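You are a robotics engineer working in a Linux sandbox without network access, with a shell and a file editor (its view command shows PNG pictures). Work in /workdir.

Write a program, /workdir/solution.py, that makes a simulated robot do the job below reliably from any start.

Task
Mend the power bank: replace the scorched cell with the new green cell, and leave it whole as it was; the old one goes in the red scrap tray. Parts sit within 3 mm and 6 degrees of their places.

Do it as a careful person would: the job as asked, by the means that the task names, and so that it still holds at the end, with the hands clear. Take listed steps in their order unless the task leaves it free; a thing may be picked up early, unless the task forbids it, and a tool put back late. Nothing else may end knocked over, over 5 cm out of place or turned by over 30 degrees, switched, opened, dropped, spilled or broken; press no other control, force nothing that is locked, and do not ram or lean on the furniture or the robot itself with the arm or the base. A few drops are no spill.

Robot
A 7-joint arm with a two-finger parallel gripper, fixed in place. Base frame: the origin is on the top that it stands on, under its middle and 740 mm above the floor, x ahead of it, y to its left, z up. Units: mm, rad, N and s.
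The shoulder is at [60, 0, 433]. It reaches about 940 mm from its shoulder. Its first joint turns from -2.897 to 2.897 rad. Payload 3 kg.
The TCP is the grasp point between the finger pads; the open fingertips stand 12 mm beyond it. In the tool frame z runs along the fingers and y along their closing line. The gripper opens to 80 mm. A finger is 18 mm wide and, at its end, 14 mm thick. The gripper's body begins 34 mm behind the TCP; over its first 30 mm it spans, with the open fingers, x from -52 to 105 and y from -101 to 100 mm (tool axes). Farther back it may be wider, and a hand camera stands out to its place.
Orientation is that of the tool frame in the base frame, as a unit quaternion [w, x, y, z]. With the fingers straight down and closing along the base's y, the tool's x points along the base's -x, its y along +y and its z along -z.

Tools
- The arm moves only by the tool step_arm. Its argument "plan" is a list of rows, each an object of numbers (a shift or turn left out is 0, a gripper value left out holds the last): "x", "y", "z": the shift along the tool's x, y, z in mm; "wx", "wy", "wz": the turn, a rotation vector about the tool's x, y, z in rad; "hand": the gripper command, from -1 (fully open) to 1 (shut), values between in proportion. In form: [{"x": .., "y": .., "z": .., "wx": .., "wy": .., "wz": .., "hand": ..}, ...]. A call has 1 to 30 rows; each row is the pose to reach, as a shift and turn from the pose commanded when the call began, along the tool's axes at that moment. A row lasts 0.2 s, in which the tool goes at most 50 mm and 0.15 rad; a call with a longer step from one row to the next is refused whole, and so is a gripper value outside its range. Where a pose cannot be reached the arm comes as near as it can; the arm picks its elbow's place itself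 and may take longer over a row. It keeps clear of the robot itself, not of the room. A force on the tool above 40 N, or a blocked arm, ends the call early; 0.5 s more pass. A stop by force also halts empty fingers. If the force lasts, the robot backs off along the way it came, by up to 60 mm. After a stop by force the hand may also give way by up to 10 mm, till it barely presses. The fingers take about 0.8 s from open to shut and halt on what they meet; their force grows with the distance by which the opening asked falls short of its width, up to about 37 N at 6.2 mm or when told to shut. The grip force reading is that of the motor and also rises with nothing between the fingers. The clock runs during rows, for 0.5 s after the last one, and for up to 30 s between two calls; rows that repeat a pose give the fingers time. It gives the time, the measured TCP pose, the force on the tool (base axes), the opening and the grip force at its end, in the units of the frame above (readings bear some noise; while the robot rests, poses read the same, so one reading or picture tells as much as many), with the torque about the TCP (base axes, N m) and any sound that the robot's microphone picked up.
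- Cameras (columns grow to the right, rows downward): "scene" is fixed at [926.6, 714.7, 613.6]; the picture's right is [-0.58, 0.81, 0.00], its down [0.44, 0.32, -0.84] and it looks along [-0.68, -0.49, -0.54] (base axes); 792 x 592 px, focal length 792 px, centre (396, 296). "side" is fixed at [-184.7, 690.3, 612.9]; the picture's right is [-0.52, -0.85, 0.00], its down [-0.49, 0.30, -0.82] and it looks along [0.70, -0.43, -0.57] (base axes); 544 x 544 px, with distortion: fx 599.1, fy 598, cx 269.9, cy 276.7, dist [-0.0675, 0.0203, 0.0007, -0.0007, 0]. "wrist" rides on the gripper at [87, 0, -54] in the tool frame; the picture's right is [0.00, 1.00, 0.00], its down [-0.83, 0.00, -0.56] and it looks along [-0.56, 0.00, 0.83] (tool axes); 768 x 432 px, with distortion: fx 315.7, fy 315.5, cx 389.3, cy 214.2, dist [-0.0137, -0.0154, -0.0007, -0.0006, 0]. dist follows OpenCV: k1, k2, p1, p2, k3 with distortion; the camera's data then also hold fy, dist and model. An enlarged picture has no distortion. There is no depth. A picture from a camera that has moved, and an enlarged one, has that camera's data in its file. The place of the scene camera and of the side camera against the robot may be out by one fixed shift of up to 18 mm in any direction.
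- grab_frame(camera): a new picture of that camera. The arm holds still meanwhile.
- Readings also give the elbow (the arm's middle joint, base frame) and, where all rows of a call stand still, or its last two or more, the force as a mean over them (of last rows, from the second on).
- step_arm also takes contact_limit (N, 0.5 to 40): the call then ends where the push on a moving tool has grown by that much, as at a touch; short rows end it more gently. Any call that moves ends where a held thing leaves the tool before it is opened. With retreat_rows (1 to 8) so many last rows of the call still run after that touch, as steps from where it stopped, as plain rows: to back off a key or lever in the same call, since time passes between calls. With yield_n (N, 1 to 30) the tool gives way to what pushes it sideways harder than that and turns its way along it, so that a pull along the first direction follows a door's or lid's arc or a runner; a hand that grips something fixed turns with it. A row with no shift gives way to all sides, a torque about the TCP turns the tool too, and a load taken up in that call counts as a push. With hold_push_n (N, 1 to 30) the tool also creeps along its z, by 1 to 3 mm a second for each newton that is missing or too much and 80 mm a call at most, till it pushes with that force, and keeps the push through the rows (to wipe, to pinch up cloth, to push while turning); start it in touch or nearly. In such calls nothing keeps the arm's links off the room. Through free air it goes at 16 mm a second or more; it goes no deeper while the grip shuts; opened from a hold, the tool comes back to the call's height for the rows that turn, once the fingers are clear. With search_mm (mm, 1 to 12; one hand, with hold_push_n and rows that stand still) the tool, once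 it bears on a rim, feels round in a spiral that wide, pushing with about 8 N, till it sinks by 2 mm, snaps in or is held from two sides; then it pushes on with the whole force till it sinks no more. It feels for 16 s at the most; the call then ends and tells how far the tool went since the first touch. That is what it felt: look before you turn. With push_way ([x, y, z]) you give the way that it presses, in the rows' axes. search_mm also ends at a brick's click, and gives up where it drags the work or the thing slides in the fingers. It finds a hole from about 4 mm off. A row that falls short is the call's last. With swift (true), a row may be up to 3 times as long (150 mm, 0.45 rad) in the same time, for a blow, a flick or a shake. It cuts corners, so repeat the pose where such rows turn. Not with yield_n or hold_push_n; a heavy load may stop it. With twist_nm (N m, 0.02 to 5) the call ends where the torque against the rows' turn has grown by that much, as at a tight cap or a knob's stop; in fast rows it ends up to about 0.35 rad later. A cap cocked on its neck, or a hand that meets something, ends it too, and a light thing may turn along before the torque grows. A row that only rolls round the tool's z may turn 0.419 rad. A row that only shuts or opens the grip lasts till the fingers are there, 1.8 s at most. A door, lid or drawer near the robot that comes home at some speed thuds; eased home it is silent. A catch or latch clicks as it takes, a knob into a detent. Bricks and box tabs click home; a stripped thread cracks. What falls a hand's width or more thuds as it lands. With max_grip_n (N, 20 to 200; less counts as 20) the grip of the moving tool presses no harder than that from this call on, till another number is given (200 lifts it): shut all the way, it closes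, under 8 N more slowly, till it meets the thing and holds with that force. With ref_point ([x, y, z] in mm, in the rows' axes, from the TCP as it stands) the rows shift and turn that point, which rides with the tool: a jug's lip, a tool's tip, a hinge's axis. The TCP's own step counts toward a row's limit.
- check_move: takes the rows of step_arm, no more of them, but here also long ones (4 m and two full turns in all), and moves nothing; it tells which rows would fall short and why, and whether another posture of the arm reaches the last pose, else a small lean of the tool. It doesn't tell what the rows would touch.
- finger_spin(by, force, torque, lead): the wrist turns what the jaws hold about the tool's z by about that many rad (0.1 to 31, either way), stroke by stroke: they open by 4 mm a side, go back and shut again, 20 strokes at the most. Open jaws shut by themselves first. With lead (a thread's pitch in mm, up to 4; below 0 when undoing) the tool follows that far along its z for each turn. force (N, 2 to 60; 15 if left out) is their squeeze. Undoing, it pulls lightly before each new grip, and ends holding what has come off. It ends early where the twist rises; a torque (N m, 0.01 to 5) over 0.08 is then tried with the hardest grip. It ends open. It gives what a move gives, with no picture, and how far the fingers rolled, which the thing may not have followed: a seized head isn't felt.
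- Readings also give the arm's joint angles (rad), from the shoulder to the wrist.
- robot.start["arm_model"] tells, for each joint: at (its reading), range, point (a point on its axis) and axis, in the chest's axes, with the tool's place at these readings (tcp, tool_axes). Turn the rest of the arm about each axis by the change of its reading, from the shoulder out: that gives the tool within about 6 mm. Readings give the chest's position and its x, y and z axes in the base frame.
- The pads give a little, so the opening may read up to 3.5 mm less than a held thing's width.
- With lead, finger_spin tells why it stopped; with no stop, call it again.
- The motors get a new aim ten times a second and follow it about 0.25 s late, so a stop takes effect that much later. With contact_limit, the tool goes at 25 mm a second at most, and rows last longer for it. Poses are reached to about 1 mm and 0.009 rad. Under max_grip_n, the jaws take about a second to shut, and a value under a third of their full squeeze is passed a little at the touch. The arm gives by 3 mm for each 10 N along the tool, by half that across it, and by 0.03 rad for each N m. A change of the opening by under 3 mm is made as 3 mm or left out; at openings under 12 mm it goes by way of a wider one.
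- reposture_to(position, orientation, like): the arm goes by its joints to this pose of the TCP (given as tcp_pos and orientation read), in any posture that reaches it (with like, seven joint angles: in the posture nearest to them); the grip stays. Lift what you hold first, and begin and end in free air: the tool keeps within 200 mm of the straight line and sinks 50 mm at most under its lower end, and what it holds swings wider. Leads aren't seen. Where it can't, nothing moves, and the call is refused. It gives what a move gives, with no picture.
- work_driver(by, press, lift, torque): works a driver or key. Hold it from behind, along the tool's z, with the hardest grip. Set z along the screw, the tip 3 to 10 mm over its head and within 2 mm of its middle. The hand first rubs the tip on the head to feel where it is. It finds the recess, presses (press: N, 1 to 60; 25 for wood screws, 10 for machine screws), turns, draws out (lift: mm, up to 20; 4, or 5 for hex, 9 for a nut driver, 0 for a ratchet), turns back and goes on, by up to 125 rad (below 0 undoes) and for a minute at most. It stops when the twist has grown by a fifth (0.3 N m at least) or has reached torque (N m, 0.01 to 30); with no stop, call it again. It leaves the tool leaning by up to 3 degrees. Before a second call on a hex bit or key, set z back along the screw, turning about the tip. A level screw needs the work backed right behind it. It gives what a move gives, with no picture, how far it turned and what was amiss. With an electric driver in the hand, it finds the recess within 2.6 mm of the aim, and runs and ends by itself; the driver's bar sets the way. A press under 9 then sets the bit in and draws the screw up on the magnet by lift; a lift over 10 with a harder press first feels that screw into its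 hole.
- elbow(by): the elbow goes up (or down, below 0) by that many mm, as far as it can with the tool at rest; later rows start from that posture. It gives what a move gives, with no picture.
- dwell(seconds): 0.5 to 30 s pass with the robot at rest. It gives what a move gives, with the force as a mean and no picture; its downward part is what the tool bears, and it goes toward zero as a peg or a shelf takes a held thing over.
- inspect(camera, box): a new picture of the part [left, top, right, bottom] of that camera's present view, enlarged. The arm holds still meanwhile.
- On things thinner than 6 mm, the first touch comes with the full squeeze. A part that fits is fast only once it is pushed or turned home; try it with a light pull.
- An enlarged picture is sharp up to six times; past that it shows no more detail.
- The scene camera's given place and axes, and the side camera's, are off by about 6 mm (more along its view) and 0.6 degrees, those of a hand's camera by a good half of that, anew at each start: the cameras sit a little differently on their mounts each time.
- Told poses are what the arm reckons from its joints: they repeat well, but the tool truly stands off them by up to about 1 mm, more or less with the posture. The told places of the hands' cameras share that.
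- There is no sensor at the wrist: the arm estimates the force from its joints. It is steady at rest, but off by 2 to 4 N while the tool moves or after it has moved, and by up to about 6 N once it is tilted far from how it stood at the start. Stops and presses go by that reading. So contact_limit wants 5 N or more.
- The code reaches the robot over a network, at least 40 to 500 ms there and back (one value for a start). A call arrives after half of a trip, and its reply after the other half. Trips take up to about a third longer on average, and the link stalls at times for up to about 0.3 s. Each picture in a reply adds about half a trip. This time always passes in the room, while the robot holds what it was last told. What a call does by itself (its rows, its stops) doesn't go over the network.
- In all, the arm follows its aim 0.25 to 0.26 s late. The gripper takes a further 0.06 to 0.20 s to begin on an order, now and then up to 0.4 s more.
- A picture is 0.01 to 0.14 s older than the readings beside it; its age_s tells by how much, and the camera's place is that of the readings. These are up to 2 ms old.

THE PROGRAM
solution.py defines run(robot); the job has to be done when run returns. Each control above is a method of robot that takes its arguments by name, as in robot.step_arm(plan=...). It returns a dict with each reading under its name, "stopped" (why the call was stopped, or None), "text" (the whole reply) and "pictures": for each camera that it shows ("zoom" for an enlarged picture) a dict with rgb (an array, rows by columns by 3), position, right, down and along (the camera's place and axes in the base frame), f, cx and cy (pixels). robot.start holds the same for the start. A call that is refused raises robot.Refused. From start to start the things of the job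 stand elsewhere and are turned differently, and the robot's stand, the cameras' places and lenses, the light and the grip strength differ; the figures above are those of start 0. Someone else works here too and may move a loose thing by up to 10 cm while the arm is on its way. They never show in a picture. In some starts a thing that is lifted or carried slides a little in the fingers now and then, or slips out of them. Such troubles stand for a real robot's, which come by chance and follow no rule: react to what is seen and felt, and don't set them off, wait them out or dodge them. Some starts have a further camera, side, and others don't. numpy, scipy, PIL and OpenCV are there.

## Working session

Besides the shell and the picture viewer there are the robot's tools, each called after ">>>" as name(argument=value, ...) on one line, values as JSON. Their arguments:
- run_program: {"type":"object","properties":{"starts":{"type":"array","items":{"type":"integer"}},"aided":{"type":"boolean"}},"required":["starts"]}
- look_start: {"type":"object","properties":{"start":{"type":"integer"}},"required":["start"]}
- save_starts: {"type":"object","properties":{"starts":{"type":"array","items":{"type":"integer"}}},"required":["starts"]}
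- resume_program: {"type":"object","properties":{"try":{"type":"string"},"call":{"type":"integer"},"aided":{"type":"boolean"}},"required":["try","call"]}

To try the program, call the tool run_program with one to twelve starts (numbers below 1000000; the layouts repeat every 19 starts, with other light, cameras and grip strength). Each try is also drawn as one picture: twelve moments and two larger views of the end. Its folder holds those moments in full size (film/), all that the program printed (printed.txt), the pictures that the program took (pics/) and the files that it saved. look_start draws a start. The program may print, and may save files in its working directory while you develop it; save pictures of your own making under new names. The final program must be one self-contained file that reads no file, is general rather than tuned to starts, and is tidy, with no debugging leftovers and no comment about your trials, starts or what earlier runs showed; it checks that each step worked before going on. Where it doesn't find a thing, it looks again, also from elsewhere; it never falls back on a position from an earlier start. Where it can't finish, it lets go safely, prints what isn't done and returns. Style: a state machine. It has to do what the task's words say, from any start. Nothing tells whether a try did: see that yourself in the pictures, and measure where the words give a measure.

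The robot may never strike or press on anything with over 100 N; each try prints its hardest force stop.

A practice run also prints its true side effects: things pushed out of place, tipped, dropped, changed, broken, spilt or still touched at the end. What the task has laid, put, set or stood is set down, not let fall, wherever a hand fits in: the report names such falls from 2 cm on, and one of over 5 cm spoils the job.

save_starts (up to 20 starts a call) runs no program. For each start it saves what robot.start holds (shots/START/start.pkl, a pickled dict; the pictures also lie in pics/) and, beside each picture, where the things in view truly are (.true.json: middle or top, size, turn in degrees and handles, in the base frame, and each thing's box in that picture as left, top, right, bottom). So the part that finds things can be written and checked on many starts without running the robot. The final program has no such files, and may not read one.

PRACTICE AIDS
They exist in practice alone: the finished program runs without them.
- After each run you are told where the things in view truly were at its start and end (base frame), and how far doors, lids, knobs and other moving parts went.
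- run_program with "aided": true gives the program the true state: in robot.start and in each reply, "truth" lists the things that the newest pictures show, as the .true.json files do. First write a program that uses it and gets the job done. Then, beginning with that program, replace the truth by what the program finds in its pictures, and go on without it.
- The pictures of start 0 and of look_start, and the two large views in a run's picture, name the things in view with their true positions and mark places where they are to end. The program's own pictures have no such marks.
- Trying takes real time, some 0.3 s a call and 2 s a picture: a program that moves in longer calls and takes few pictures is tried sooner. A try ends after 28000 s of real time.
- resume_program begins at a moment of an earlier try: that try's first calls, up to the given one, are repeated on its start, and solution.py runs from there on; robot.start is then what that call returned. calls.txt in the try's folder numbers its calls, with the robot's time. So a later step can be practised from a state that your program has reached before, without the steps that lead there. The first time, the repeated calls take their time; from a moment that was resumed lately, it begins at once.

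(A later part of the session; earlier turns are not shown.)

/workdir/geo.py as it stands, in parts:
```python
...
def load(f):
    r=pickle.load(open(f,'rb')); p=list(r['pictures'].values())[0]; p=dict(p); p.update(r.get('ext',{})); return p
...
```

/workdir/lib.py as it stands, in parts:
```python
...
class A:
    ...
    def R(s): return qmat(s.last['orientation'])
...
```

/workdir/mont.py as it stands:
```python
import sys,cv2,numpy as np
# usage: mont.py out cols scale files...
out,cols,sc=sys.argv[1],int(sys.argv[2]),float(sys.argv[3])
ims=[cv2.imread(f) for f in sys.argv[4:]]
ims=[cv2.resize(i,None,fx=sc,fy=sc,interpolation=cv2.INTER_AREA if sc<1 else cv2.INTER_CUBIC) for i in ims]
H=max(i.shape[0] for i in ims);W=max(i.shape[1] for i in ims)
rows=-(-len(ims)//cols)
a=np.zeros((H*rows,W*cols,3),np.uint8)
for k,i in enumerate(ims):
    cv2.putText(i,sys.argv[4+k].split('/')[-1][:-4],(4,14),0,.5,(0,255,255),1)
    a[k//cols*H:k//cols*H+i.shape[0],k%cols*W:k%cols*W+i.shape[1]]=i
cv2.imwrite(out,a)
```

```bash
cd /workdir && ls runs && ls shots | head -80 && cat shots/0/pics/000_scene.true.json && ls start0/pics
```

```text
002_start0
003_start0
004_start0
005_start0
006_start0
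007_start0
008_start0
009_start0
010_start0
011_start0
0
1
10
101
102
103
104
105
106
107
108
109
11
110
111
112
113
114
115
116
117
119
12
120
13
14
15
16
17
18
19
2
20
21
22
23
24
25
26
27
28
29
3
30
31
32
33
34
35
36
37
38
4
5
6
7
8
9
{"time_s": 0.0, "things": [{"name": "green cell", "centre": [235.0, 282.0, 15.0], "size": [65.0, 18.0, 18.0], "yaw": 173.0, "tilt": 0, "foot_top_z": [6.0, 24.0], "box": [402, 318, 445, 353]}, {"name": "power bank lid", "centre": [475.0, 280.0, 49.0], "size": [114.0, 59.0, 28.0], "yaw": -180.0, "tilt": 0, "foot_top_z": [35.0, 63.0], "box": [239, 371, 351, 469]}, {"name": "red scrap tray", "top": [290.0, 365.0, 10.0], "size": [109.0, 64.0], "yaw": -180.0}, {"name": "scrap tray", "centre": [290.0, 365.0, 19.0], "size": [115.0, 70.0, 26.0], "yaw": -180.0, "tilt": 0, "foot_top_z": [6.0, 32.0], "box": [407, 338, 504, 422]}, {"name": "clamped power bank", "centre": [475.0, 280.0, 29.0], "size": [160.0, 90.0, 46.0], "yaw": -180.0, "tilt": 0, "foot_top_z": [6.0, 52.0], "box": [218, 400, 375, 509]}]}000_scene.json
000_scene.png
000_side.json
000_side.png
000_wrist.json
000_wrist.png
```

```bash
cd /workdir && python3 mont.py tmp/m.png 3 0.62 start0/pics/000_scene.png start0/pics/000_wrist.png runs/005_start0/L0.png runs/005_start0/L0z.png runs/006_start0/s0.png runs/006_start0/G0z.png runs/008_start0/K0.png runs/008_start0/n1.png runs/003_start0/w2.png; ls runs/005_start0 runs/006_start0 runs/008_start0 runs/007_start0| tr '\n' ' '; cat ex7.py ex8.py ex9.py ex10.py
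```

```text
runs/005_start0: L0.pkl L0.png L0z.pkl L0z.png L1.pkl L1.png L10.pkl L10.png L10z.pkl L10z.png L11.pkl L11.png L11z.pkl L11z.png L12.pkl L12.png L12z.pkl L12z.png L1z.pkl L1z.png L2.pkl L2.png L2z.pkl L2z.png L3.pkl L3.png L3z.pkl L3z.png L4.pkl L4.png L4z.pkl L4z.png L5.pkl L5.png L5z.pkl L5z.png L6.pkl L6.png L6z.pkl L6z.png L7.pkl L7.png L7z.pkl L7z.png L8.pkl L8.png L8z.pkl L8z.png L9.pkl L9.png L9z.pkl L9z.png R0.pkl R0.png R0z.pkl R0z.png R1.pkl R1.png R1z.pkl R1z.png R2.pkl R2.png R2z.pkl R2z.png calls.txt film film.png pics printed.txt solution.py  runs/006_start0: G0.pkl G0.png G0z.pkl G0z.png G1.pkl G1.png G10.pkl G10.png G10z.pkl G10z.png G1z.pkl G1z.png G2.pkl G2.png G2z.pkl G2z.png G3.pkl G3.png G3z.pkl G3z.png G4.pkl G4.png G4z.pkl G4z.png G5.pkl G5.png G5z.pkl G5z.png G6.pkl G6.png G6z.pkl G6z.png G7.pkl G7.png G7z.pkl G7z.png G8.pkl G8.png G8z.pkl G8z.png G9.pkl G9.png G9z.pkl G9z.png calls.txt film film.png pics printed.txt s0.pkl s0.png s1.pkl s1.png s2.pkl s2.png s3.pkl s3.png s4.pkl s4.png s5.pkl s5.png s6.pkl s6.png solution.py  runs/007_start0: c0.pkl c0.png c1.pkl c1.png c2.pkl c2.png c3.pkl c3.png c4.pkl c4.png c5.pkl c5.png calls.txt film film.png pics printed.txt solution.py  runs/008_start0: K0.pkl K0.png K0z.pkl K0z.png K1.pkl K1.png K1z.pkl K1z.png K2.pkl K2.png K2z.pkl K2z.png K3.pkl K3.png K3z.pkl K3z.png K4.pkl K4.png K4z.pkl K4z.png K5.pkl K5.png K5z.pkl K5z.png calls.txt film film.png n0.pkl n0.png n1.pkl n1.png n2.pkl n2.png n3.pkl n3.png n4.pkl n4.png pics printed.txt solution.py t0.pkl t0.png def run(robot):
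    a=A(robot)
    a.go([480,300,100],down(0))
    a.go([290,365,100],down(0))
    a.go([290,365,35],down(0))
    a.go([290,365,22],down(0),contact_limit=5,step=3)
    a.grip(26)
    a.go([290,365,120],down(0))
    a.grip(80)
    tr(a.pic('wrist','t0'))
    a.lookat([320,240,12],0,160,0.5,'K0',half=108)
    a.lookat([320,240,12],-60,160,0,'K1',half=108)
    a.lookat([320,240,12],-120,160,0,'K2',half=108)
    a.lookat([490,290,40],-60,140,0,'K3',half=72)
    a.lookat([490,290,40],-90,140,-.15,'K4',half=72)
    a.lookat([490,290,40],0,140,.55,'K5',half=99)
    a.go([235,282,120],down(-7))
    a.grip(30)
    a.fine([235,282.5,45])
    a.fine([235,282.5,14.7+9])
    a.grip(0)
    a.go([235,282,110],down(-7))
    tr(a.pic('wrist','n0',[269,250,509,385]))
    th=np.radians(22)
    R=Rot.from_rotvec([-th,0,0]).as_matrix()@down(0)
    z=R[:,2]
    C=np.array([491.2,296.0,44.5])
    a.go(C-9*z+[0,0,55],R)
    a.fine(C-9*z+[0,0,18],R)
    tr(a.pic('wrist','n1',[229,200,549,380]))
    a.go(C-9*z+[0,0,-3],R,contact_limit=5,step=2)
    tr(a.pic('wrist','n2',[229,200,549,380]))
    a.go(a.p+[0,0,.7],R)
    a.grip(22)
    a.go(C-40*z,R)
    tr(a.pic('wrist','n3'))
    a.go([491,296,85],down(0))
    a.grip(0)
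    a.go([491,296,58],down(0),contact_limit=20,step=2)
    a.go([491,296,100],down(0))
    tr(a.pic('wrist','n4'))
def run(robot):
    a=A(robot)
    R=down(0)
    a.grip(62)
    a.go([640.5,201,110],R)
    a.go([640.5,201,45],R)
    a.fine([640.5,201,27.5],R,n=1)
    a.grip(0)
    a.go([640.5,201,100],R)
    a.go([506.3,280.4,100],R)
    a.fine([506.3,280.4,76],R)
    tr(a.pic('wrist','s1',[229,240,549,420]))
    a.go([506.3,280.4,60],R,contact_limit=6,step=2)
    tr(a.pic('wrist','s2',[229,240,549,420]))
    p=a.p
    for dz in (1,2,3,4,5,6):
        a.go(p-[0,0,dz],R)
        if 'heard' in a.last['text']: break
    tr(a.pic('wrist','s3',[229,240,549,420]))
    a.go([506.3,280.4,64.5],R)
    a.grip(62)
    a.go([506.3,280.4,100],R)
    tr(a.pic('wrist','s4'))
    a.grip(80)
    a.go([620,340.8,100],R)
    a.fine([620,340.8,22.5],R,n=1)
    a.grip(0)
    a.go([620,340.8,100],R)
    a.go([475,280.4,100],R)
    a.fine([475,280.4,80],R)
    a.go([475,280.4,45],R,contact_limit=6,step=3)
    tr(a.pic('wrist','l2'))
    p=a.p
    for dz in (1,2,3,4,5,6,7,8):
        a.go(p-[0,0,dz],R)
        if 'heard' in a.last['text']: break
    a.go([475,280.4,51.4],R)
    a.grip(80)
    a.go([475,280.4,120],R)
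    tr(a.pic('wrist','l3'))
def run(robot):
    a=A(robot)
    R=down(0); a.cR=R
    a.cp=np.array([506.2,280.2,58.7])
    p=np.array([506.2,279.8,64.7])
    for dz in (7,8,9,10,11,12,13,14):
        a.go(p-[0,0,dz],R)
        if 'heard' in a.last['text']: break
    tr(a.pic('wrist','s3',[229,240,549,420]))
    a.go([506.3,279.8,64],R)
    a.go([506.3,279.8,65],R)
    a.go([506.3,279.8,65.5],R)
    a.go([506.3,279.8,64],R)
    a.grip(62)
    a.go([506.3,280.4,100],R)
    tr(a.pic('wrist','s4'))
    a.grip(80)
    a.go([620,340.8,100],R)
    a.fine([620,340.8,22.5],R,n=1)
    a.grip(0)
    a.go([620,340.8,100],R)
    a.go([475,279.7,100],R)
    a.fine([475,279.7,70],R)
    a.go([475,279.7,45],R,contact_limit=6,step=3)
    tr(a.pic('wrist','l2'))
    p=a.p
    for dz in range(2,15):
        a.go(p-[0,0,dz],R)
        if 'heard' in a.last['text']: break
    tr(a.pic('wrist','l2b'))
    a.go([475,279.7,51.4],R)
    a.grip(80)
    a.go([475,280.4,120],R)
    tr(a.pic('wrist','l3'))
def run(robot):
    a=A(robot)
    R=down(0); a.cR=R
    a.pic('wrist','b0',[229,60,549,240])
    a.grip(0)
    a.go([475,280,82],R)
    a.go([475,280,72],R,contact_limit=5,step=1)
    p=a.p
    for dz in range(2,15):
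        a.go(p-[0,0,dz],R)
        if 'heard' in a.last['text']: break
    a.go([475,280.4,120],R)
    tr(a.pic('wrist','l3'))
    a.go([475,280,82],R)
    a.go([475,280,72],R,contact_limit=5,step=1)
    a.go([475,280.4,120],R)
    a.grip(70)
    a.fine([475,279.7,51.4],R)
    a.grip(0)
    a.pic('wrist','b1',[229,160,549,340])
    p=a.p
    for dz in (.5,1,1.5,2,2.5,3,3.5,4,5):
        a.go(p+[0,0,dz],R)
        if 'heard' in a.last['text']: break
    a.go(p+[0,0,20],R)
    a.go(p+[0,0,-2],R,contact_limit=6,step=2)
    a.go(a.p,R,hold=10,hold_push_n=28)
    a.go(a.p,R)
    a.grip(70)
    a.go([475,280.4,120],R)
    tr(a.pic('wrist','l4'))
```

View /workdir/tmp/m.png

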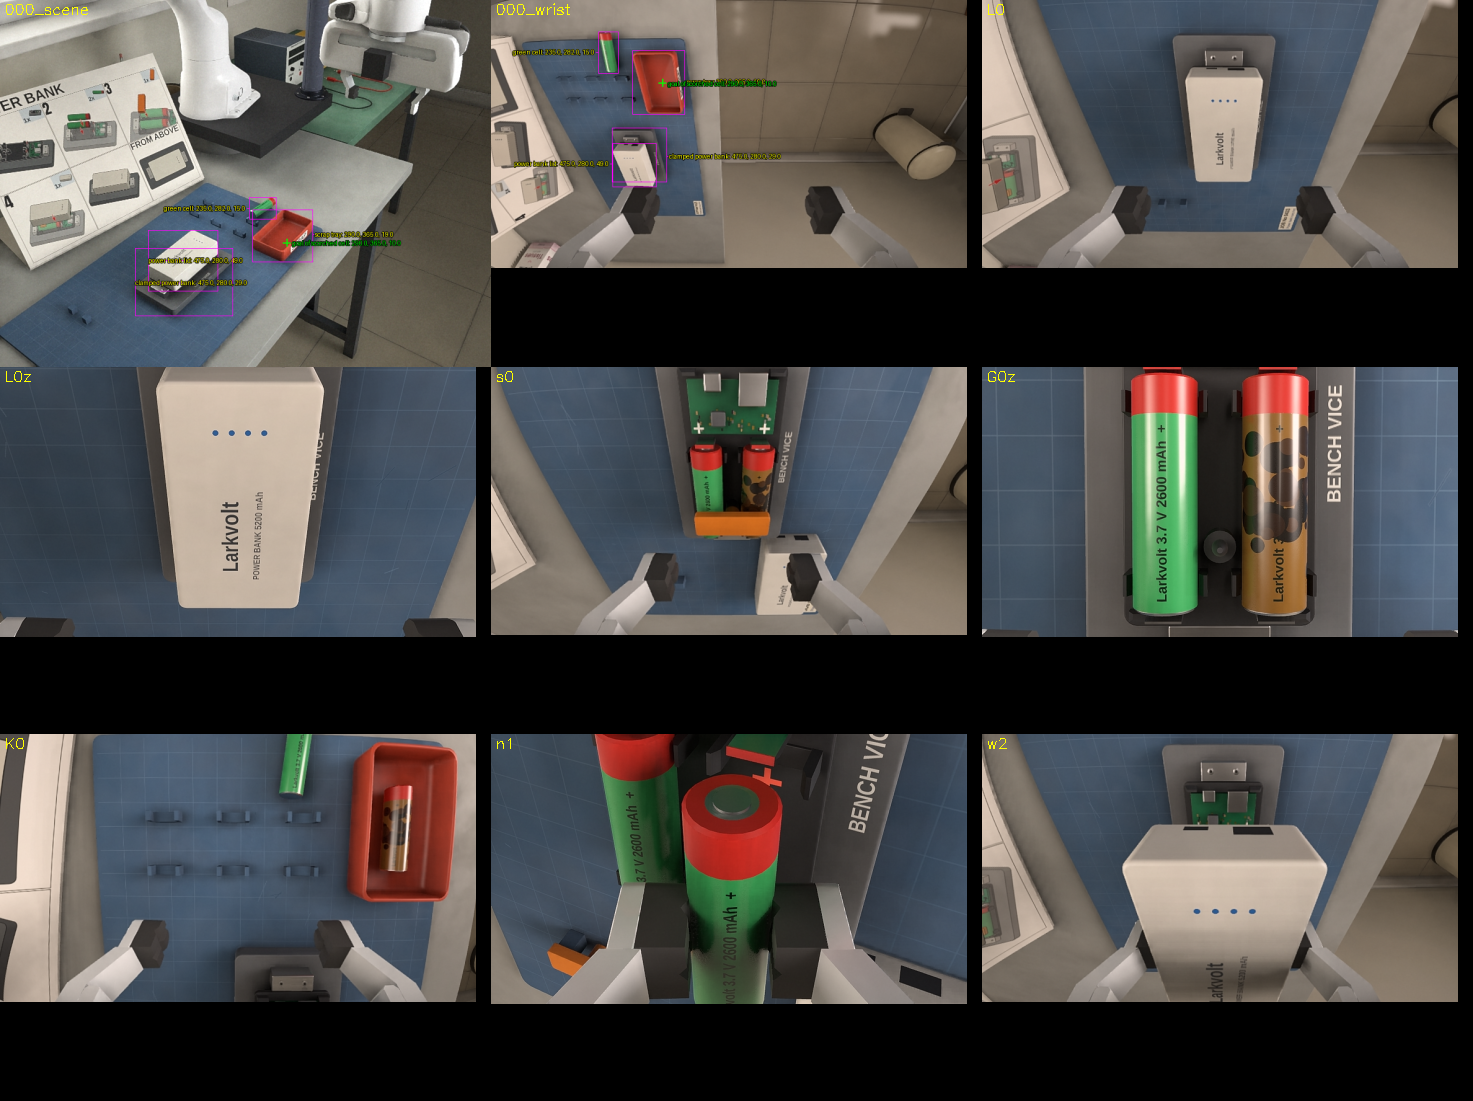

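```bash
cd /workdir && cat > tmp/lay.py <<'E'
import json,glob,numpy as np,pickle
for s in range(19):
    T={}
    for k in (s,s+19,s+95,s+114):
      for f in glob.glob(f'shots/{k}/pics/*.true.json'):
        for t in json.load(open(f))['things']: T.setdefault(t['name'],t)
    b=T['power bank lid']; psi=(b['yaw']-180+180)%360-180; c,sn=np.cos(np.radians(psi)),np.sin(np.radians(psi))
    def B(t):
        d=np.array(t['centre'][:2])-b['centre'][:2]; return [round(c*d[0]+sn*d[1]),round(-sn*d[0]+c*d[1]),round((t['yaw']-psi+180)%360-180)]
    st=pickle.load(open(f'shots/{s}/start.pkl','rb'))
    lf=T.get('power bank leaflet')
    print(s,b['centre'][:2],psi,'cell',B(T['green cell']),T['green cell']['centre'][:2],'tray',B(T['scrap tray']),'leaf',lf and (B(lf),lf['size'],lf['tilt'],lf['foot_top_z']),'tcp',st['tcp_pos'])
print(st.keys()); print(st['orientation'],st['pictures']['wrist']['right'],st['pictures']['wrist']['position'],st['pictures']['wrist'].keys()); print(st['arm_model'])
E
python3 tmp/lay.py; python3 mont.py tmp/m.png 3 0.62 shots/14/pics/000_scene.png shots/33/pics/000_scene.png shots/109/pics/000_scene.png shots/12/pics/000_scene.png shots/31/pics/000_scene.png shots/9/pics/000_scene.png
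```

```text
0 [475.0, 280.0] 0.0 cell [-240, 2, 173] [235.0, 282.0] tray [-185, 85, -180] leaf ([-78, -307, 171], [420.0, 193.0, 265.0], 0, [0.0, 265.0]) tcp [246.1, 498.0, 317.7]
1 [499.0, -173.0] -45.0 cell [-233, -58, -117] [293.0, -49.0] tray [-185, 85, -180] leaf ([59, -300, 174], [420.0, 193.0, 265.0], 0, [0.0, 265.0]) tcp [484.9, -11.9, 289.1]
2 [425.0, 280.0] 0.0 cell [-211, -13, -85] [214.0, 267.0] tray [-185, 85, -180] leaf ([-24, -307, 172], [420.0, 193.0, 265.0], 0, [0.0, 265.0]) tcp [507.6, 175.7, 314.7]
3 [475.0, 180.0] 0.0 cell [105, -37, 89] [580.0, 143.0] tray [-185, 85, -180] leaf ([24, -306, 174], [420.0, 193.0, 265.0], 0, [0.0, 265.0]) tcp [473.3, -105.7, 304.1]
4 [499.0, -173.0] -45.0 cell [-218, -59, 69] [303.0, -61.0] tray [-185, 85, -180] leaf ([8, -319, 174], [420.0, 193.0, 265.0], 0, [0.0, 265.0]) tcp [469.8, 123.3, 344.6]
5 [475.0, 280.0] 0.0 cell [-234, 0, 134] [241.0, 280.0] tray [-185, 85, -180] leaf ([110, -318, 172], [420.0, 193.0, 265.0], 0, [0.0, 265.0]) tcp [445.5, 338.7, 314.6]
6 [475.0, 280.0] 0.0 cell [-197, -71, 162] [278.0, 209.0] tray [-185, 85, -180] leaf ([40, -300, -180], [420.0, 193.0, 265.0], 0, [0.0, 265.0]) tcp [395.5, 305.7, 255.3]
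7 [463.0, -138.0] -45.0 cell [-230, -67, 128] [253.0, -23.0] tray [-185, 85, -180] leaf ([-54, -319, -176], [420.0, 193.0, 265.0], 0, [0.0, 265.0]) tcp [497.2, 257.8, 250.9]
8 [475.0, 280.0] 0.0 cell [-227, -69, 42] [248.0, 211.0] tray [-185, 85, -180] leaf ([-19, -304, -175], [420.0, 193.0, 265.0], 0, [0.0, 265.0]) tcp [426.1, 233.1, 344.1]
9 [475.0, 280.0] 0.0 cell [-102, 40, -88] [373.0, 320.0] tray [-235, 8, -87] leaf ([-29, -317, -172], [420.0, 193.0, 265.0], 0, [0.0, 265.0]) tcp [450.7, 331.8, 321.8]
10 [475.0, 280.0] 0.0 cell [-228, -26, 16] [247.0, 254.0] tray [-185, 85, -180] leaf ([64, -302, -175], [420.0, 193.0, 265.0], 0, [0.0, 265.0]) tcp [465.3, 138.6, 301.4]
11 [475.0, 280.0] 0.0 cell [-233, -13, -51] [242.0, 267.0] tray [-185, 85, -180] leaf ([-34, -314, 178], [420.0, 193.0, 265.0], 0, [0.0, 265.0]) tcp [489.3, 70.0, 252.6]
12 [425.0, 280.0] 0.0 cell [-238, -14, -28] [187.0, 266.0] tray [-185, 85, -180] leaf ([80, -303, 175], [420.0, 193.0, 265.0], 0, [0.0, 265.0]) tcp [203.0, 357.9, 274.9]
13 [475.0, 280.0] 0.0 cell [-216, -23, -98] [259.0, 257.0] tray [-185, 85, -180] leaf ([13, -307, 174], [420.0, 193.0, 265.0], 0, [0.0, 265.0]) tcp [179.7, 416.5, 281.6]
14 [230.0, 375.0] -90.0 cell [-240, 14, -150] [244.0, 615.0] tray [-185, 85, -180] leaf ([-108, -294, -177], [420.0, 193.0, 265.0], 0, [0.0, 265.0]) tcp [86.5, 448.7, 342.6]
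15 [475.0, 280.0] 0.0 cell [-225, -37, -25] [250.0, 243.0] tray [-185, 85, -180] leaf ([-97, -304, 174], [420.0, 193.0, 265.0], 0, [0.0, 265.0]) tcp [531.8, 57.7, 284.1]
16 [463.0, -138.0] -45.0 cell [-235, -49, -77] [262.0, -6.0] tray [-185, 85, -180] leaf ([-27, -300, -179], [420.0, 193.0, 265.0], 0, [0.0, 265.0]) tcp [483.8, -35.4, 260.1]
17 [425.0, 280.0] 0.0 cell [-222, -6, -27] [203.0, 274.0] tray [-185, 85, -180] leaf ([-4, -316, -177], [420.0, 193.0, 265.0], 0, [0.0, 265.0]) tcp [162.0, 493.2, 291.5]
18 [475.0, 280.0] 0.0 cell [4, 111, -71] [479.0, 391.0] tray [-185, 85, -180] leaf ([-68, -318, 178], [420.0, 193.0, 265.0], 0, [0.0, 265.0]) tcp [465.4, 136.5, 282.1]
dict_keys(['stopped', 'text', 'time_s', 'tcp_pos', 'orientation', 'contact_force', 'torque', 'grip_width', 'grasp_force', 'joint angles', 'elbow', 'chest position', 'chest axes', 'pictures', 'arm_model'])
[0.0, -0.001, 1.0, 0.0] [-2.3e-03  1.0e+00  9.0e-04] [379.3 134.8 334.2] dict_keys(['position', 'right', 'down', 'along', 'f', 'cx', 'cy', 'fy', 'dist', 'model', 'age_s', 'rgb'])
{'at': [0.27716, -0.09809, 0.04852, 2.62602, 0.00785, 0.61383, 0.31765], 'range': [[-2.86234, 2.86234], [-1.72788, 1.72788], [-2.86234, 2.86234], [0.10472, 3.03687], [-2.86234, 2.86234], [-0.57596, 3.12414], [-3.64774, 2.07694]], 'point': [[60.0, 0.0, 0.0], [60.0, 0.0, 0.0], [30.2, -8.5, 314.5], [108.0, 17.8, 322.6], [381.8, 108.8, 56.1], [381.8, 108.8, 56.1], [465.4, 136.4, -50.9]], 'axis': [[0.0, 0.0, 1.0], [-0.2736, 0.9618, 0.0], [-0.0942, -0.0268, 0.9952], [-0.3196, 0.9475, -0.0047], [0.5468, 0.1804, -0.8176], [-0.3135, 0.9496, -0.0002], [-0.0001, -0.0002, -1.0]], 'slides': [False, False, False, False, False, False, False], 'tcp': [465.4, 136.4, -150.9], 'tool_axes': [[-1.0, -0.0013, 0.0001], [-0.0013, 1.0, -0.0002], [-0.0001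, -0.0002, -1.0]]}
```

View /workdir/tmp/m.png

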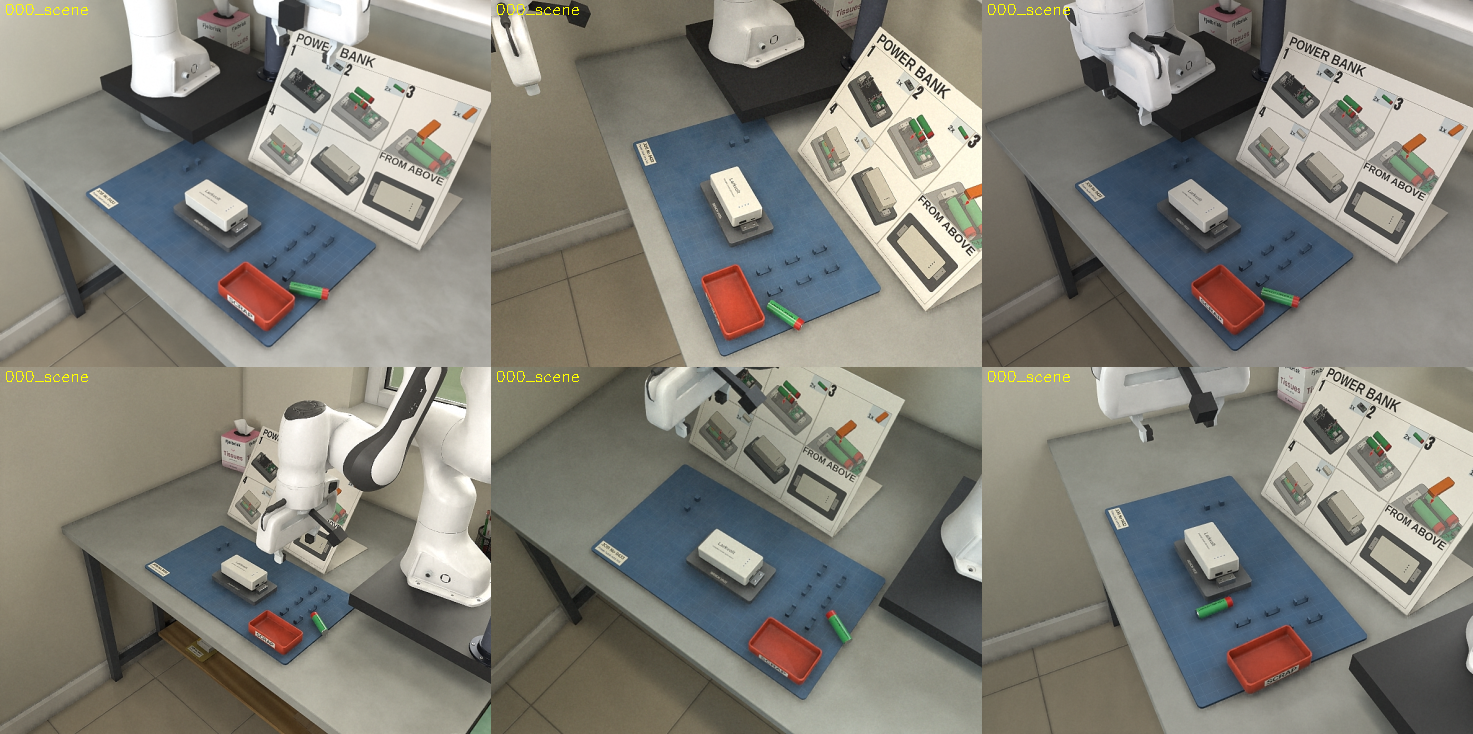

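```bash
mkdir -p /workdir/src && cd /workdir && cat > src/a_core.py <<'E'
"""Mend the power bank: swap its scorched cell for the new green one.

Lengths are in mm, angles in rad, forces in N. The bank frame has its origin
on the table under the middle of the lid, x away from the USB end and z up.
"""
from collections import Counter, namedtuple

import cv2
import numpy as np
from scipy.optimize import least_squares
from scipy.spatial import ConvexHull
from scipy.spatial.transform import Rotation

UP = np.array([0.0, 0.0, 1.0])


# ---------------------------------------------------------------- rigid poses

class Pose:
    """A rigid transform. `a @ b` chains poses, `a @ points` moves points."""

    def __init__(self, p=(0, 0, 0), R=None):
        self.p = np.array(p, float)
        self.R = np.eye(3) if R is None else np.array(R, float)

    @classmethod
    def of(cls, six):
        """The pose of a shift followed by a rotation vector."""
        return cls(six[:3], cv2.Rodrigues(np.array(six[3:6], float))[0])

    def __matmul__(self, other):
        if isinstance(other, Pose):
            return Pose(self.R @ other.p + self.p, self.R @ other.R)
        return np.asarray(other, float) @ self.R.T + self.p

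    def __add__(self, shift):
        return Pose(self.p + shift, self.R)

    @property
    def inverse(self):
        return Pose(-self.R.T @ self.p, self.R.T)

    @property
    def six(self):
        return np.r_[self.p, Rotation.from_matrix(self.R).as_rotvec()]

    @property
    def yaw(self):
        return np.arctan2(self.R[1, 0], self.R[0, 0])

    @property
    def tilt(self):
        return np.arccos(np.clip(self.R[2, 2], -1, 1))

    def at_height(self, z):
        return Pose([self.p[0], self.p[1], z], self.R)


def turn(x=0.0, y=0.0, z=0.0):
    return Pose.of([0, 0, 0, x, y, z])


def flat(x, y, z, yaw=0.0):
    return Pose.of([x, y, z, 0, 0, yaw])


def wrap(angle, period=2 * np.pi):
    return (angle + period / 2) % period - period / 2


def unit(v):
    return v / np.linalg.norm(v, axis=-1, keepdims=True)


def span(a, b):
    """The level distance between two points."""
    return float(np.hypot(a[0] - b[0], a[1] - b[1]))


HAND_DOWN = turn(y=np.pi)       # fingers down, the hand camera looking along +x
HALF_TURN = turn(z=np.pi)
E
cat > src/b_shapes.py <<'E'


# --------------------------------------------------------------------- shapes

class Solid:
    """A convex piece of a thing, and the colour by which its outline shows."""

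    def __init__(self, points, colour=None):
        self.points = np.array(points, float)
        self.colour = colour
        self.faces = np.unique(ConvexHull(self.points).equations.round(4), axis=0)

    def hides(self, eye, points):
        """Which sight lines from the eye to the points pass through it."""
        start = self.faces[:, :3] @ eye + self.faces[:, 3] + 0.25
        slope = (points - eye) @ self.faces[:, :3].T
        with np.errstate(divide="ignore", invalid="ignore"):
            cross = -start / slope
        enter = np.where(slope < 0, cross, 0).max(1)
        leave = np.where(slope >= 0, cross, 1).min(1)
        return enter < np.minimum(leave, 1)


def ring(length, width, radius, z, steps=6):
    """Points round a level rectangle with rounded corners."""
    points = []
    for k, (sx, sy) in enumerate([(1, 1), (-1, 1), (-1, -1), (1, -1)]):
        for a in (k + np.linspace(0, 1, steps)) * np.pi / 2:
            points.append([sx * (length / 2 - radius) + radius * np.cos(a),
                           sy * (width / 2 - radius) + radius * np.sin(a), z])
    return points


def block(length, width, bottom, top, radius, bevel=0.0):
    """Points of a block with rounded corners and a rounded upper edge."""
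    points = ring(length, width, radius, bottom)
    for a in np.linspace(0, np.pi / 2, 5 if bevel else 1):
        inset = bevel * (1 - np.cos(a))
        points += ring(length - 2 * inset, width - 2 * inset, max(radius - inset, 0.05),
                       top - bevel * (1 - np.sin(a)))
    return points


def rod(x0, x1, radius):
    """Points of a cylinder along x."""
    return [[x, radius * np.cos(a), radius * np.sin(a)]
            for x in (x0, x1) for a in np.arange(32) * np.pi / 16]
E
cat > src/c_vision.py <<'E'


# --------------------------------------------------------------------- vision

class Eye:
    """What has been learnt about a camera: its misplacement and colour cast."""

    def __init__(self):
        self.error = Pose()
        self.gain = np.ones(3)


class Picture:
    """One picture, taken as that of a pinhole camera."""

    def __init__(self, data, eye, screens=()):
        self.eye = eye
        self.screens = screens      # (solid, pose in the camera's told frame)
        self.raw = cv2.GaussianBlur(data["rgb"].astype(np.float32), (0, 0), 0.8)
        self.size = np.array(self.raw.shape[1::-1])
        self.focal = float(data["f"])
        self.centre = np.array([data["cx"], data["cy"]], float)
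        u, _, vt = np.linalg.svd(np.c_[data["right"], data["down"], data["along"]])
        self.told = Pose(data["position"], u @ vt)
        self.rgb = self.raw * eye.gain.astype(np.float32)
        self.maps = {}

    @property
    def camera(self):
        return self.told @ self.eye.error

    def project(self, points, camera=None):
        local = (camera or self.camera).inverse @ points
        return self.centre + self.focal * local[..., :2] / np.maximum(local[..., 2:], 1)

    def on_level(self, pixels, z):
        """Where the sight lines of the pixels meet the level z."""
        xy = (np.asarray(pixels, float) - self.centre) / self.focal
        rays = np.concatenate([xy, np.ones_like(xy[..., :1])], -1) @ self.camera.R.T
        return self.camera.p + rays * (z - self.camera.p[2]) / np.minimum(rays[..., 2:], -1e-3)

    def colour(self, name):
        """A map that is near 1 on the named colour and near 0 off it."""
        if name not in self.maps:
            total = self.rgb.sum(2) + 40
            r, g, b = (self.rgb[..., k] / total for k in range(3))
            self.maps[name] = np.clip(COLOURS[name](r, g, b, total), 0, 1).astype(np.float32)
        return self.maps[name]

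    def sample(self, image, pixels):
        pixels = np.atleast_2d(pixels).astype(np.float32)
        grid = pixels if pixels.ndim == 3 else pixels[None]
        values = cv2.remap(image, grid[..., 0], grid[..., 1], cv2.INTER_LINEAR)
        return values if pixels.ndim == 3 else values[0]

    def shows(self, points, margin=2):
        """Which points are in the picture and not behind the fingers."""
        pixels = self.project(points)
        seen = ((pixels >= margin) & (pixels < self.size - 1 - margin)).all(-1)
        for solid, pose in self.screens:
            back = (self.told @ pose).inverse
            seen &= ~solid.hides(back @ self.camera.p, back @ points)
        return seen


COLOURS = {
    "blue": lambda r, g, b, total: (b - r) / 0.2,
    "unblue": lambda r, g, b, total: 1 - (b - r) / 0.2,
    "green": lambda r, g, b, total: (g - np.maximum(r, b)) / 0.16,
    "red": lambda r, g, b, total: (r - g - np.maximum(g - b, 0)) / 0.25,
    "orange": lambda r, g, b, total: np.minimum(r - g, 1.5 * (g - b)) / 0.2,
    "brown": lambda r, g, b, total: np.minimum(r - b, 3 * (g - b)) / 0.2,
    "white": lambda r, g, b, total: np.log(total / 150) / 1.7 * np.clip(
        1.3 - 6 * np.maximum(np.abs(r - b), np.abs(g - (r + b) / 2)), 0, 1),
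}


def outline(picture, shape, pose, spacing=1.5):
    """Visible points of a shape's outline: (solid, own points, pixel normals)."""
    eye = pose.inverse @ picture.camera.p
    for solid in shape:
        if solid.colour is None:
            continue
        pixels = picture.project(pose @ solid.points).astype(np.float32)
        order = cv2.convexHull(pixels, returnPoints=False)[:, 0]
        order = np.r_[order, order[0]]
        corners = solid.points[order]
        along = np.r_[0, np.cumsum(np.linalg.norm(np.diff(corners, axis=0), axis=1) + 1e-6)]
        marks = np.arange(spacing / 2, along[-1], spacing)
        points = np.stack([np.interp(marks, along, corners[:, k]) for k in range(3)], 1)
        sides = np.diff(pixels[order], axis=0)[np.searchsorted(along, marks) - 1]
        normals = unit(sides[:, ::-1] * [1, -1] + 1e-9)
        seen = picture.shows(pose @ points)
        for other in shape:
            if other is not solid:
                seen &= ~other.hides(eye, points)
        if seen.any():
            yield solid, points[seen], normals[seen]


Edges = namedtuple("Edges", "picture points pixels normals scale found")
Fit = namedtuple("Fit", "pose support")


def find_edges(picture, shape, pose, reach):
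    """Look across the outline, `reach` to each side, for where the colour ends."""
    for solid, points, normals in outline(picture, shape, pose):
        world = pose @ points
        scale = picture.focal / (picture.camera.inverse @ world)[:, 2]
        steps = np.arange(-np.ceil(reach * scale.mean()) - 4, np.ceil(reach * scale.mean()) + 5)
        lines = picture.project(world)[:, None] + steps[None, :, None] * normals[:, None]
        values = picture.sample(picture.colour(solid.colour), lines)
        inside = ((lines >= 0) & (lines <= picture.size - 1)).all(2)
        drop = (values[:, :-4] + values[:, 1:-3] - values[:, 3:-1] - values[:, 4:]) / 2
        drop *= inside[:, :-4] & inside[:, 4:]
        offsets = steps[2:-2]
        near = 1 - 0.5 * (offsets / offsets[-1]) ** 2
        best = 1 + np.argmax((drop * near)[:, 1:-1], 1)
        rows = np.arange(len(best))
        a, b, c = (drop[rows, best + k] for k in (-1, 0, 1))
        shift = offsets[best] + np.clip((a - c) / np.minimum(2 * (a - 2 * b + c), -1e-6), -1, 1)
        yield Edges(picture, points, picture.project(world) + shift[:, None] * normals,
                    normals, scale, b > 0.1)


def edge_errors(edges, pose):
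    """How far each edge that was found lies off the outline."""
    return np.concatenate([np.zeros(0)] + [
        (((e.picture.project(pose @ e.points) - e.pixels) * e.normals).sum(1) / e.scale)[e.found]
        for e in edges])


def fit_shape(pictures, shape, guess, freedom, reach=6.0):
    """Fit a shape's outline to pictures.

    `freedom` tells how far the pose may be off the guess along and about its
    own axes. The support is the share of the outline that the pictures bear
    out, in the picture where that is least.
    """
    free = np.flatnonzero(freedom)
    spread = np.array(freedom, float)[free]

    def moved(v):
        six = np.zeros(6)
        six[free] = v * spread
        return guess @ Pose.of(six)

    v = np.zeros(len(free))
    for width in reach * np.array([1, 1, 0.6, 0.35, 0.2, 0, 0]):
        width = max(width, 1.0)
        edges = [e for p in pictures for e in find_edges(p, shape, moved(v), width)]
        for _ in range(3):
            errors = edge_errors(edges, moved(v))
            slopes = np.stack([edge_errors(edges, moved(v + 1e-3 * d)) - errors
                               for d in np.eye(len(v))], 1) / 1e-3
            weights = 1 / (errors ** 2 + (width / 4) ** 2) / (1 + (errors / width * 2) ** 4) / 4
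            v -= np.linalg.solve(slopes.T @ (slopes * weights[:, None]) + np.eye(len(v)),
                                 slopes.T @ (errors * weights) + v)
    return Fit(moved(v), min(support(p, shape, moved(v)) for p in pictures))


def support(picture, shape, pose):
    """The share of the outline along which the picture has the right edge."""
    edges = list(find_edges(picture, shape, pose, 1.5))
    total = sum(len(e.points) for e in edges)
    if total < 20:
        return 0.0
    slack = 0.45 + 1 / edges[0].scale.mean()
    return float((np.abs(edge_errors(edges, pose)) < slack).sum() / total)
E
cat > dev.py <<'E'
import pickle,sys,glob
exec(''.join(open(f).read() for f in sorted(glob.glob('/workdir/src/[a-c]_*.py'))))
EYE=Eye(); EYE.error=Pose.of([-1.008,2.18,-2.19,.0001,.0068,-.0058])
def load(f,eye=EYE):
    r=pickle.load(open(f,'rb')); d=dict(list(r['pictures'].values())[0])
    if 'dist' in d:
        K=np.array([[d['f'],0,d['cx']],[0,d['fy'],d['cy']],[0,0,1]]);K2=K.copy();K2[1,1]=d['f']
        d['rgb']=cv2.undistort(d['rgb'],K,np.array(d['dist']),None,K2)
    p=Picture(d,eye); p.ext=r.get('ext'); return p
def draw(p,shape,pose,im=None,sc=1):
    if im is None: im=cv2.resize(np.clip(p.raw,0,255).astype(np.uint8)[:,:,::-1],None,fx=sc,fy=sc,interpolation=cv2.INTER_CUBIC).copy()
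    for e in find_edges(p,shape,pose,1.5):
        uv=p.project(pose@e.points); err=((uv-e.pixels)*e.normals).sum(1)/e.scale
        for u,f,er in zip(uv,e.found,err):
            cv2.circle(im,tuple(int(round((x+.5)*sc-.5)) for x in u),1,(0,255,0) if f and abs(er)<.3 else (0,255,255) if f and abs(er)<.6 else (255,0,255),-1)
    return im
def sheet(ims,cols,out='/workdir/tmp/m.png',sc=1):
    ims=[cv2.resize(i,None,fx=sc,fy=sc,interpolation=cv2.INTER_AREA) for i in ims]
    H=max(i.shape[0] for i in ims);W=max(i.shape[1] for i in ims);rows=-(-len(ims)//cols)
    a=np.zeros((H*rows,W*cols,3),np.uint8)
    for k,i in enumerate(ims): a[k//cols*H:k//cols*H+i.shape[0],k%cols*W:k%cols*W+i.shape[1]]=i if i.ndim==3 else i[...,None]
    cv2.imwrite(out,a)
def shapefit(pics,make,par,pose,freedom,it=4,reach=(3,2,1,1)):
    """fit shape parameters + pose"""
    par=np.array(par,float); p0=par.copy(); free=np.flatnonzero(freedom)
    for w in reach:
        sh=make(par); E=[e for p in pics for e in find_edges(p,sh,pose,w)]
        # attach each edge point to its solid's support function
        def res(v):
            six=np.zeros(6); six[free]=v[:len(free)]; P=pose@Pose.of(six); s=make(v[len(free):]); out=[]
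            for e,k in zip(E,K):
                uv=e.picture.project(P@s[k].points)
                out.append((((uv@e.normals.T).max(0)-(e.pixels*e.normals).sum(1))/e.scale)[e.found])
            return np.r_[np.concatenate(out),(v[len(free):]-p0)*.05]
        K=[sh.index(s) for p in pics for s,_,_ in outline(p,sh,pose)]
        s=least_squares(res,np.r_[np.zeros(len(free)),par],loss='cauchy',f_scale=w/5,diff_step=None,x_scale='jac',max_nfev=15)
        six=np.zeros(6); six[free]=s.x[:len(free)]; pose=pose@Pose.of(six); par=s.x[len(free):]
    return par,pose,np.median(np.abs(s.fun))
E
cat > tmp/f1.py <<'E'
exec(open('/workdir/dev.py').read())
P=[load(f'runs/005_start0/L{k}z.pkl') for k in range(13)]
w=P[0].raw[150:200,330:350].mean((0,1)); print(w); EYE.gain=w.mean()/w; print(EYE.gain)
P=[load(f'runs/005_start0/L{k}z.pkl') for k in range(13)]
mk=lambda q:[Solid(block(q[0],q[1],-q[2],0,q[3],q[4]),'white')]
par,pose,m=shapefit(P,mk,[114,59,28,5,2.5],flat(475,280.6,63),[1,1,0,0,0,1]); print(par,pose.six,m)
sh=mk(par)
for p in P: f=fit_shape([p],sh,pose,[3,3,0,0,0,.1],3); print(np.round(f.pose.six,3),round(f.support,2))
sheet([draw(p,sh,pose) for p in P[:12]],3,sc=.66)
E
python3 tmp/f1.py
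```

```text
[203.08817 185.5936  167.91652]
[0.9135577 0.9996722 1.1049107]
[114.19897932  59.36508553  27.10758965   4.05333727   2.57851963] [4.7553154e+02 2.8062480e+02 6.3000000e+01 0.0000000e+00 0.0000000e+00
 7.9413725e-04] 0.0683266325511771
[4.75816e+02 2.80428e+02 6.30000e+01 0.00000e+00 0.00000e+00 1.00000e-03] 0.97
[4.75544e+02 2.80714e+02 6.30000e+01 0.00000e+00 0.00000e+00 1.00000e-03] 0.95
[4.75389e+02 2.80587e+02 6.30000e+01 0.00000e+00 0.00000e+00 1.00000e-03] 0.94
[475.6   280.638  63.      0.      0.     -0.   ] 1.0
[4.75703e+02 2.80737e+02 6.30000e+01 0.00000e+00 0.00000e+00 1.00000e-03] 0.98
[475.526 280.686  63.      0.      0.      0.   ] 0.96
[4.75425e+02 2.80605e+02 6.30000e+01 0.00000e+00 0.00000e+00 1.00000e-03] 0.95
[475.6   280.609  63.      0.      0.      0.   ] 0.99
[475.525 280.612  63.      0.      0.      0.   ] 1.0
[475.3   280.575  63.      0.      0.      0.   ] 0.98
[475.57 280.46  63.     0.     0.     0.  ] 0.99
[4.75522e+02 2.80711e+02 6.30000e+01 0.00000e+00 0.00000e+00 1.00000e-03] 0.98
[4.75372e+02 2.80640e+02 6.30000e+01 0.00000e+00 0.00000e+00 1.00000e-03] 0.99
```

View /workdir/tmp/m.png

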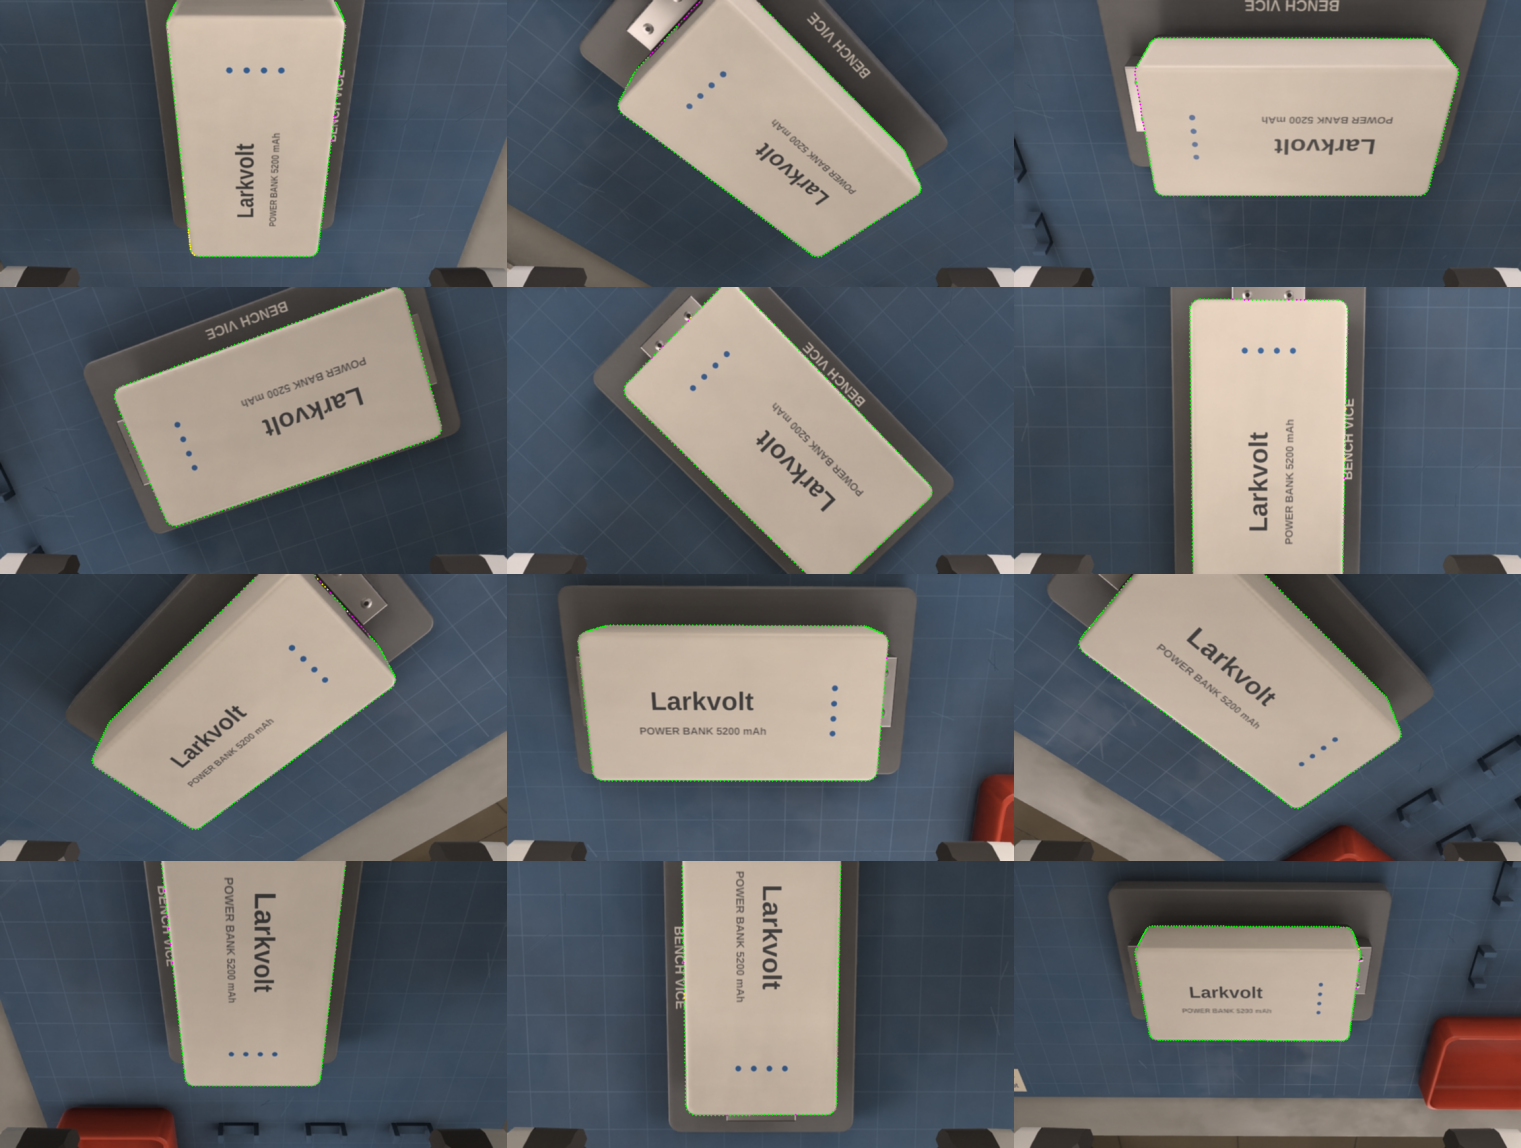

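```bash
cd /workdir && sed -i 's/^EYE=Eye(); /np.set_printoptions(suppress=True,precision=3,linewidth=160)\nEYE=Eye(); EYE.gain=np.array([.9136,1,1.105]); /' dev.py && cat > tmp/f2.py <<'E'
exec(open('/workdir/dev.py').read())
B=flat(475.53,280.62,0,.0005)
P=[load(f'runs/005_start0/L{k}z.pkl') for k in range(13)]+[load(f'runs/006_start0/G{k}.pkl') for k in range(11)]
mk=lambda q:[Solid(block(q[0],q[1],6,q[2],q[3],q[4]),'unblue'),Solid(block(118,62,18,64,3))]
par,pose,m=shapefit(P[:13],mk,[160,90,18,6,2],B,[1,1,0,0,0,1],reach=(6,4,2,1,1)); print('vise',par,pose.six,m)
sh=mk(par); ims=[draw(p,sh,pose) for p in (P[1],P[3],P[7])]
G=[load(f'runs/006_start0/G{k}z.pkl') for k in range(11)]
mk=lambda q:[Solid(rod(-q[0]/2+q[2],q[0]/2,q[1]),'green'),Solid(rod(-q[0]/2,-q[0]/2+q[2],q[3]),'red')]
par,pose,m=shapefit(G,mk,[65,9.2,10,9.2],B@flat(16.3,-15.6,45),[1,1,1,0,1,1]); print('good',par,(B.inverse@pose).six,m)
sh=mk(par); ims+=[draw(p,sh,pose) for p in (G[0],G[3],G[7])]
mk=lambda q:[Solid(rod(-q[0]/2+q[2],q[0]/2,q[1]),'brown'),Solid(rod(-q[0]/2,-q[0]/2+q[2],q[3]),'red')]
par,pose,m=shapefit(G,mk,[65,9.2,10,9.2],B@flat(16.3,15.6,45),[1,1,1,0,1,1]); print('old',par,(B.inverse@pose).six,m)
sh=mk(par); ims+=[draw(p,sh,pose) for p in (G[0],G[3],G[7])]
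S=[load(f) for f in ['runs/006_start0/s0.pkl','runs/006_start0/s1.pkl']+sorted(glob.glob('runs/003_start0/w*.pkl'))]
print(sorted(glob.glob('runs/003_start0/w*.pkl')))
sheet(ims,3,sc=.66)
E
python3 tmp/f2.py; python3 mont.py tmp/m2.png 4 0.5 runs/006_start0/s?.png runs/003_start0/w*.png runs/009_start0/s?.png
```

```text
vise [159.648  89.77   20.12    5.855  -0.322] [475.583 280.579   0.      0.      0.      0.001] 0.11058919628444108
good [63.417  9.203 10.303  9.341] [ 15.967 -15.534  44.124  -0.     -0.006   0.005] 0.14543856537786348
old [63.347  9.239  9.928  9.421] [16.063 15.458 44.043  0.     0.01   0.002] 0.1800151950241626
['runs/003_start0/w0.pkl', 'runs/003_start0/w1.pkl', 'runs/003_start0/w2.pkl', 'runs/003_start0/w3.pkl', 'runs/003_start0/w4.pkl', 'runs/003_start0/w4z.pkl', 'runs/003_start0/w5.pkl', 'runs/003_start0/w6.pkl', 'runs/003_start0/w6z.pkl']
```

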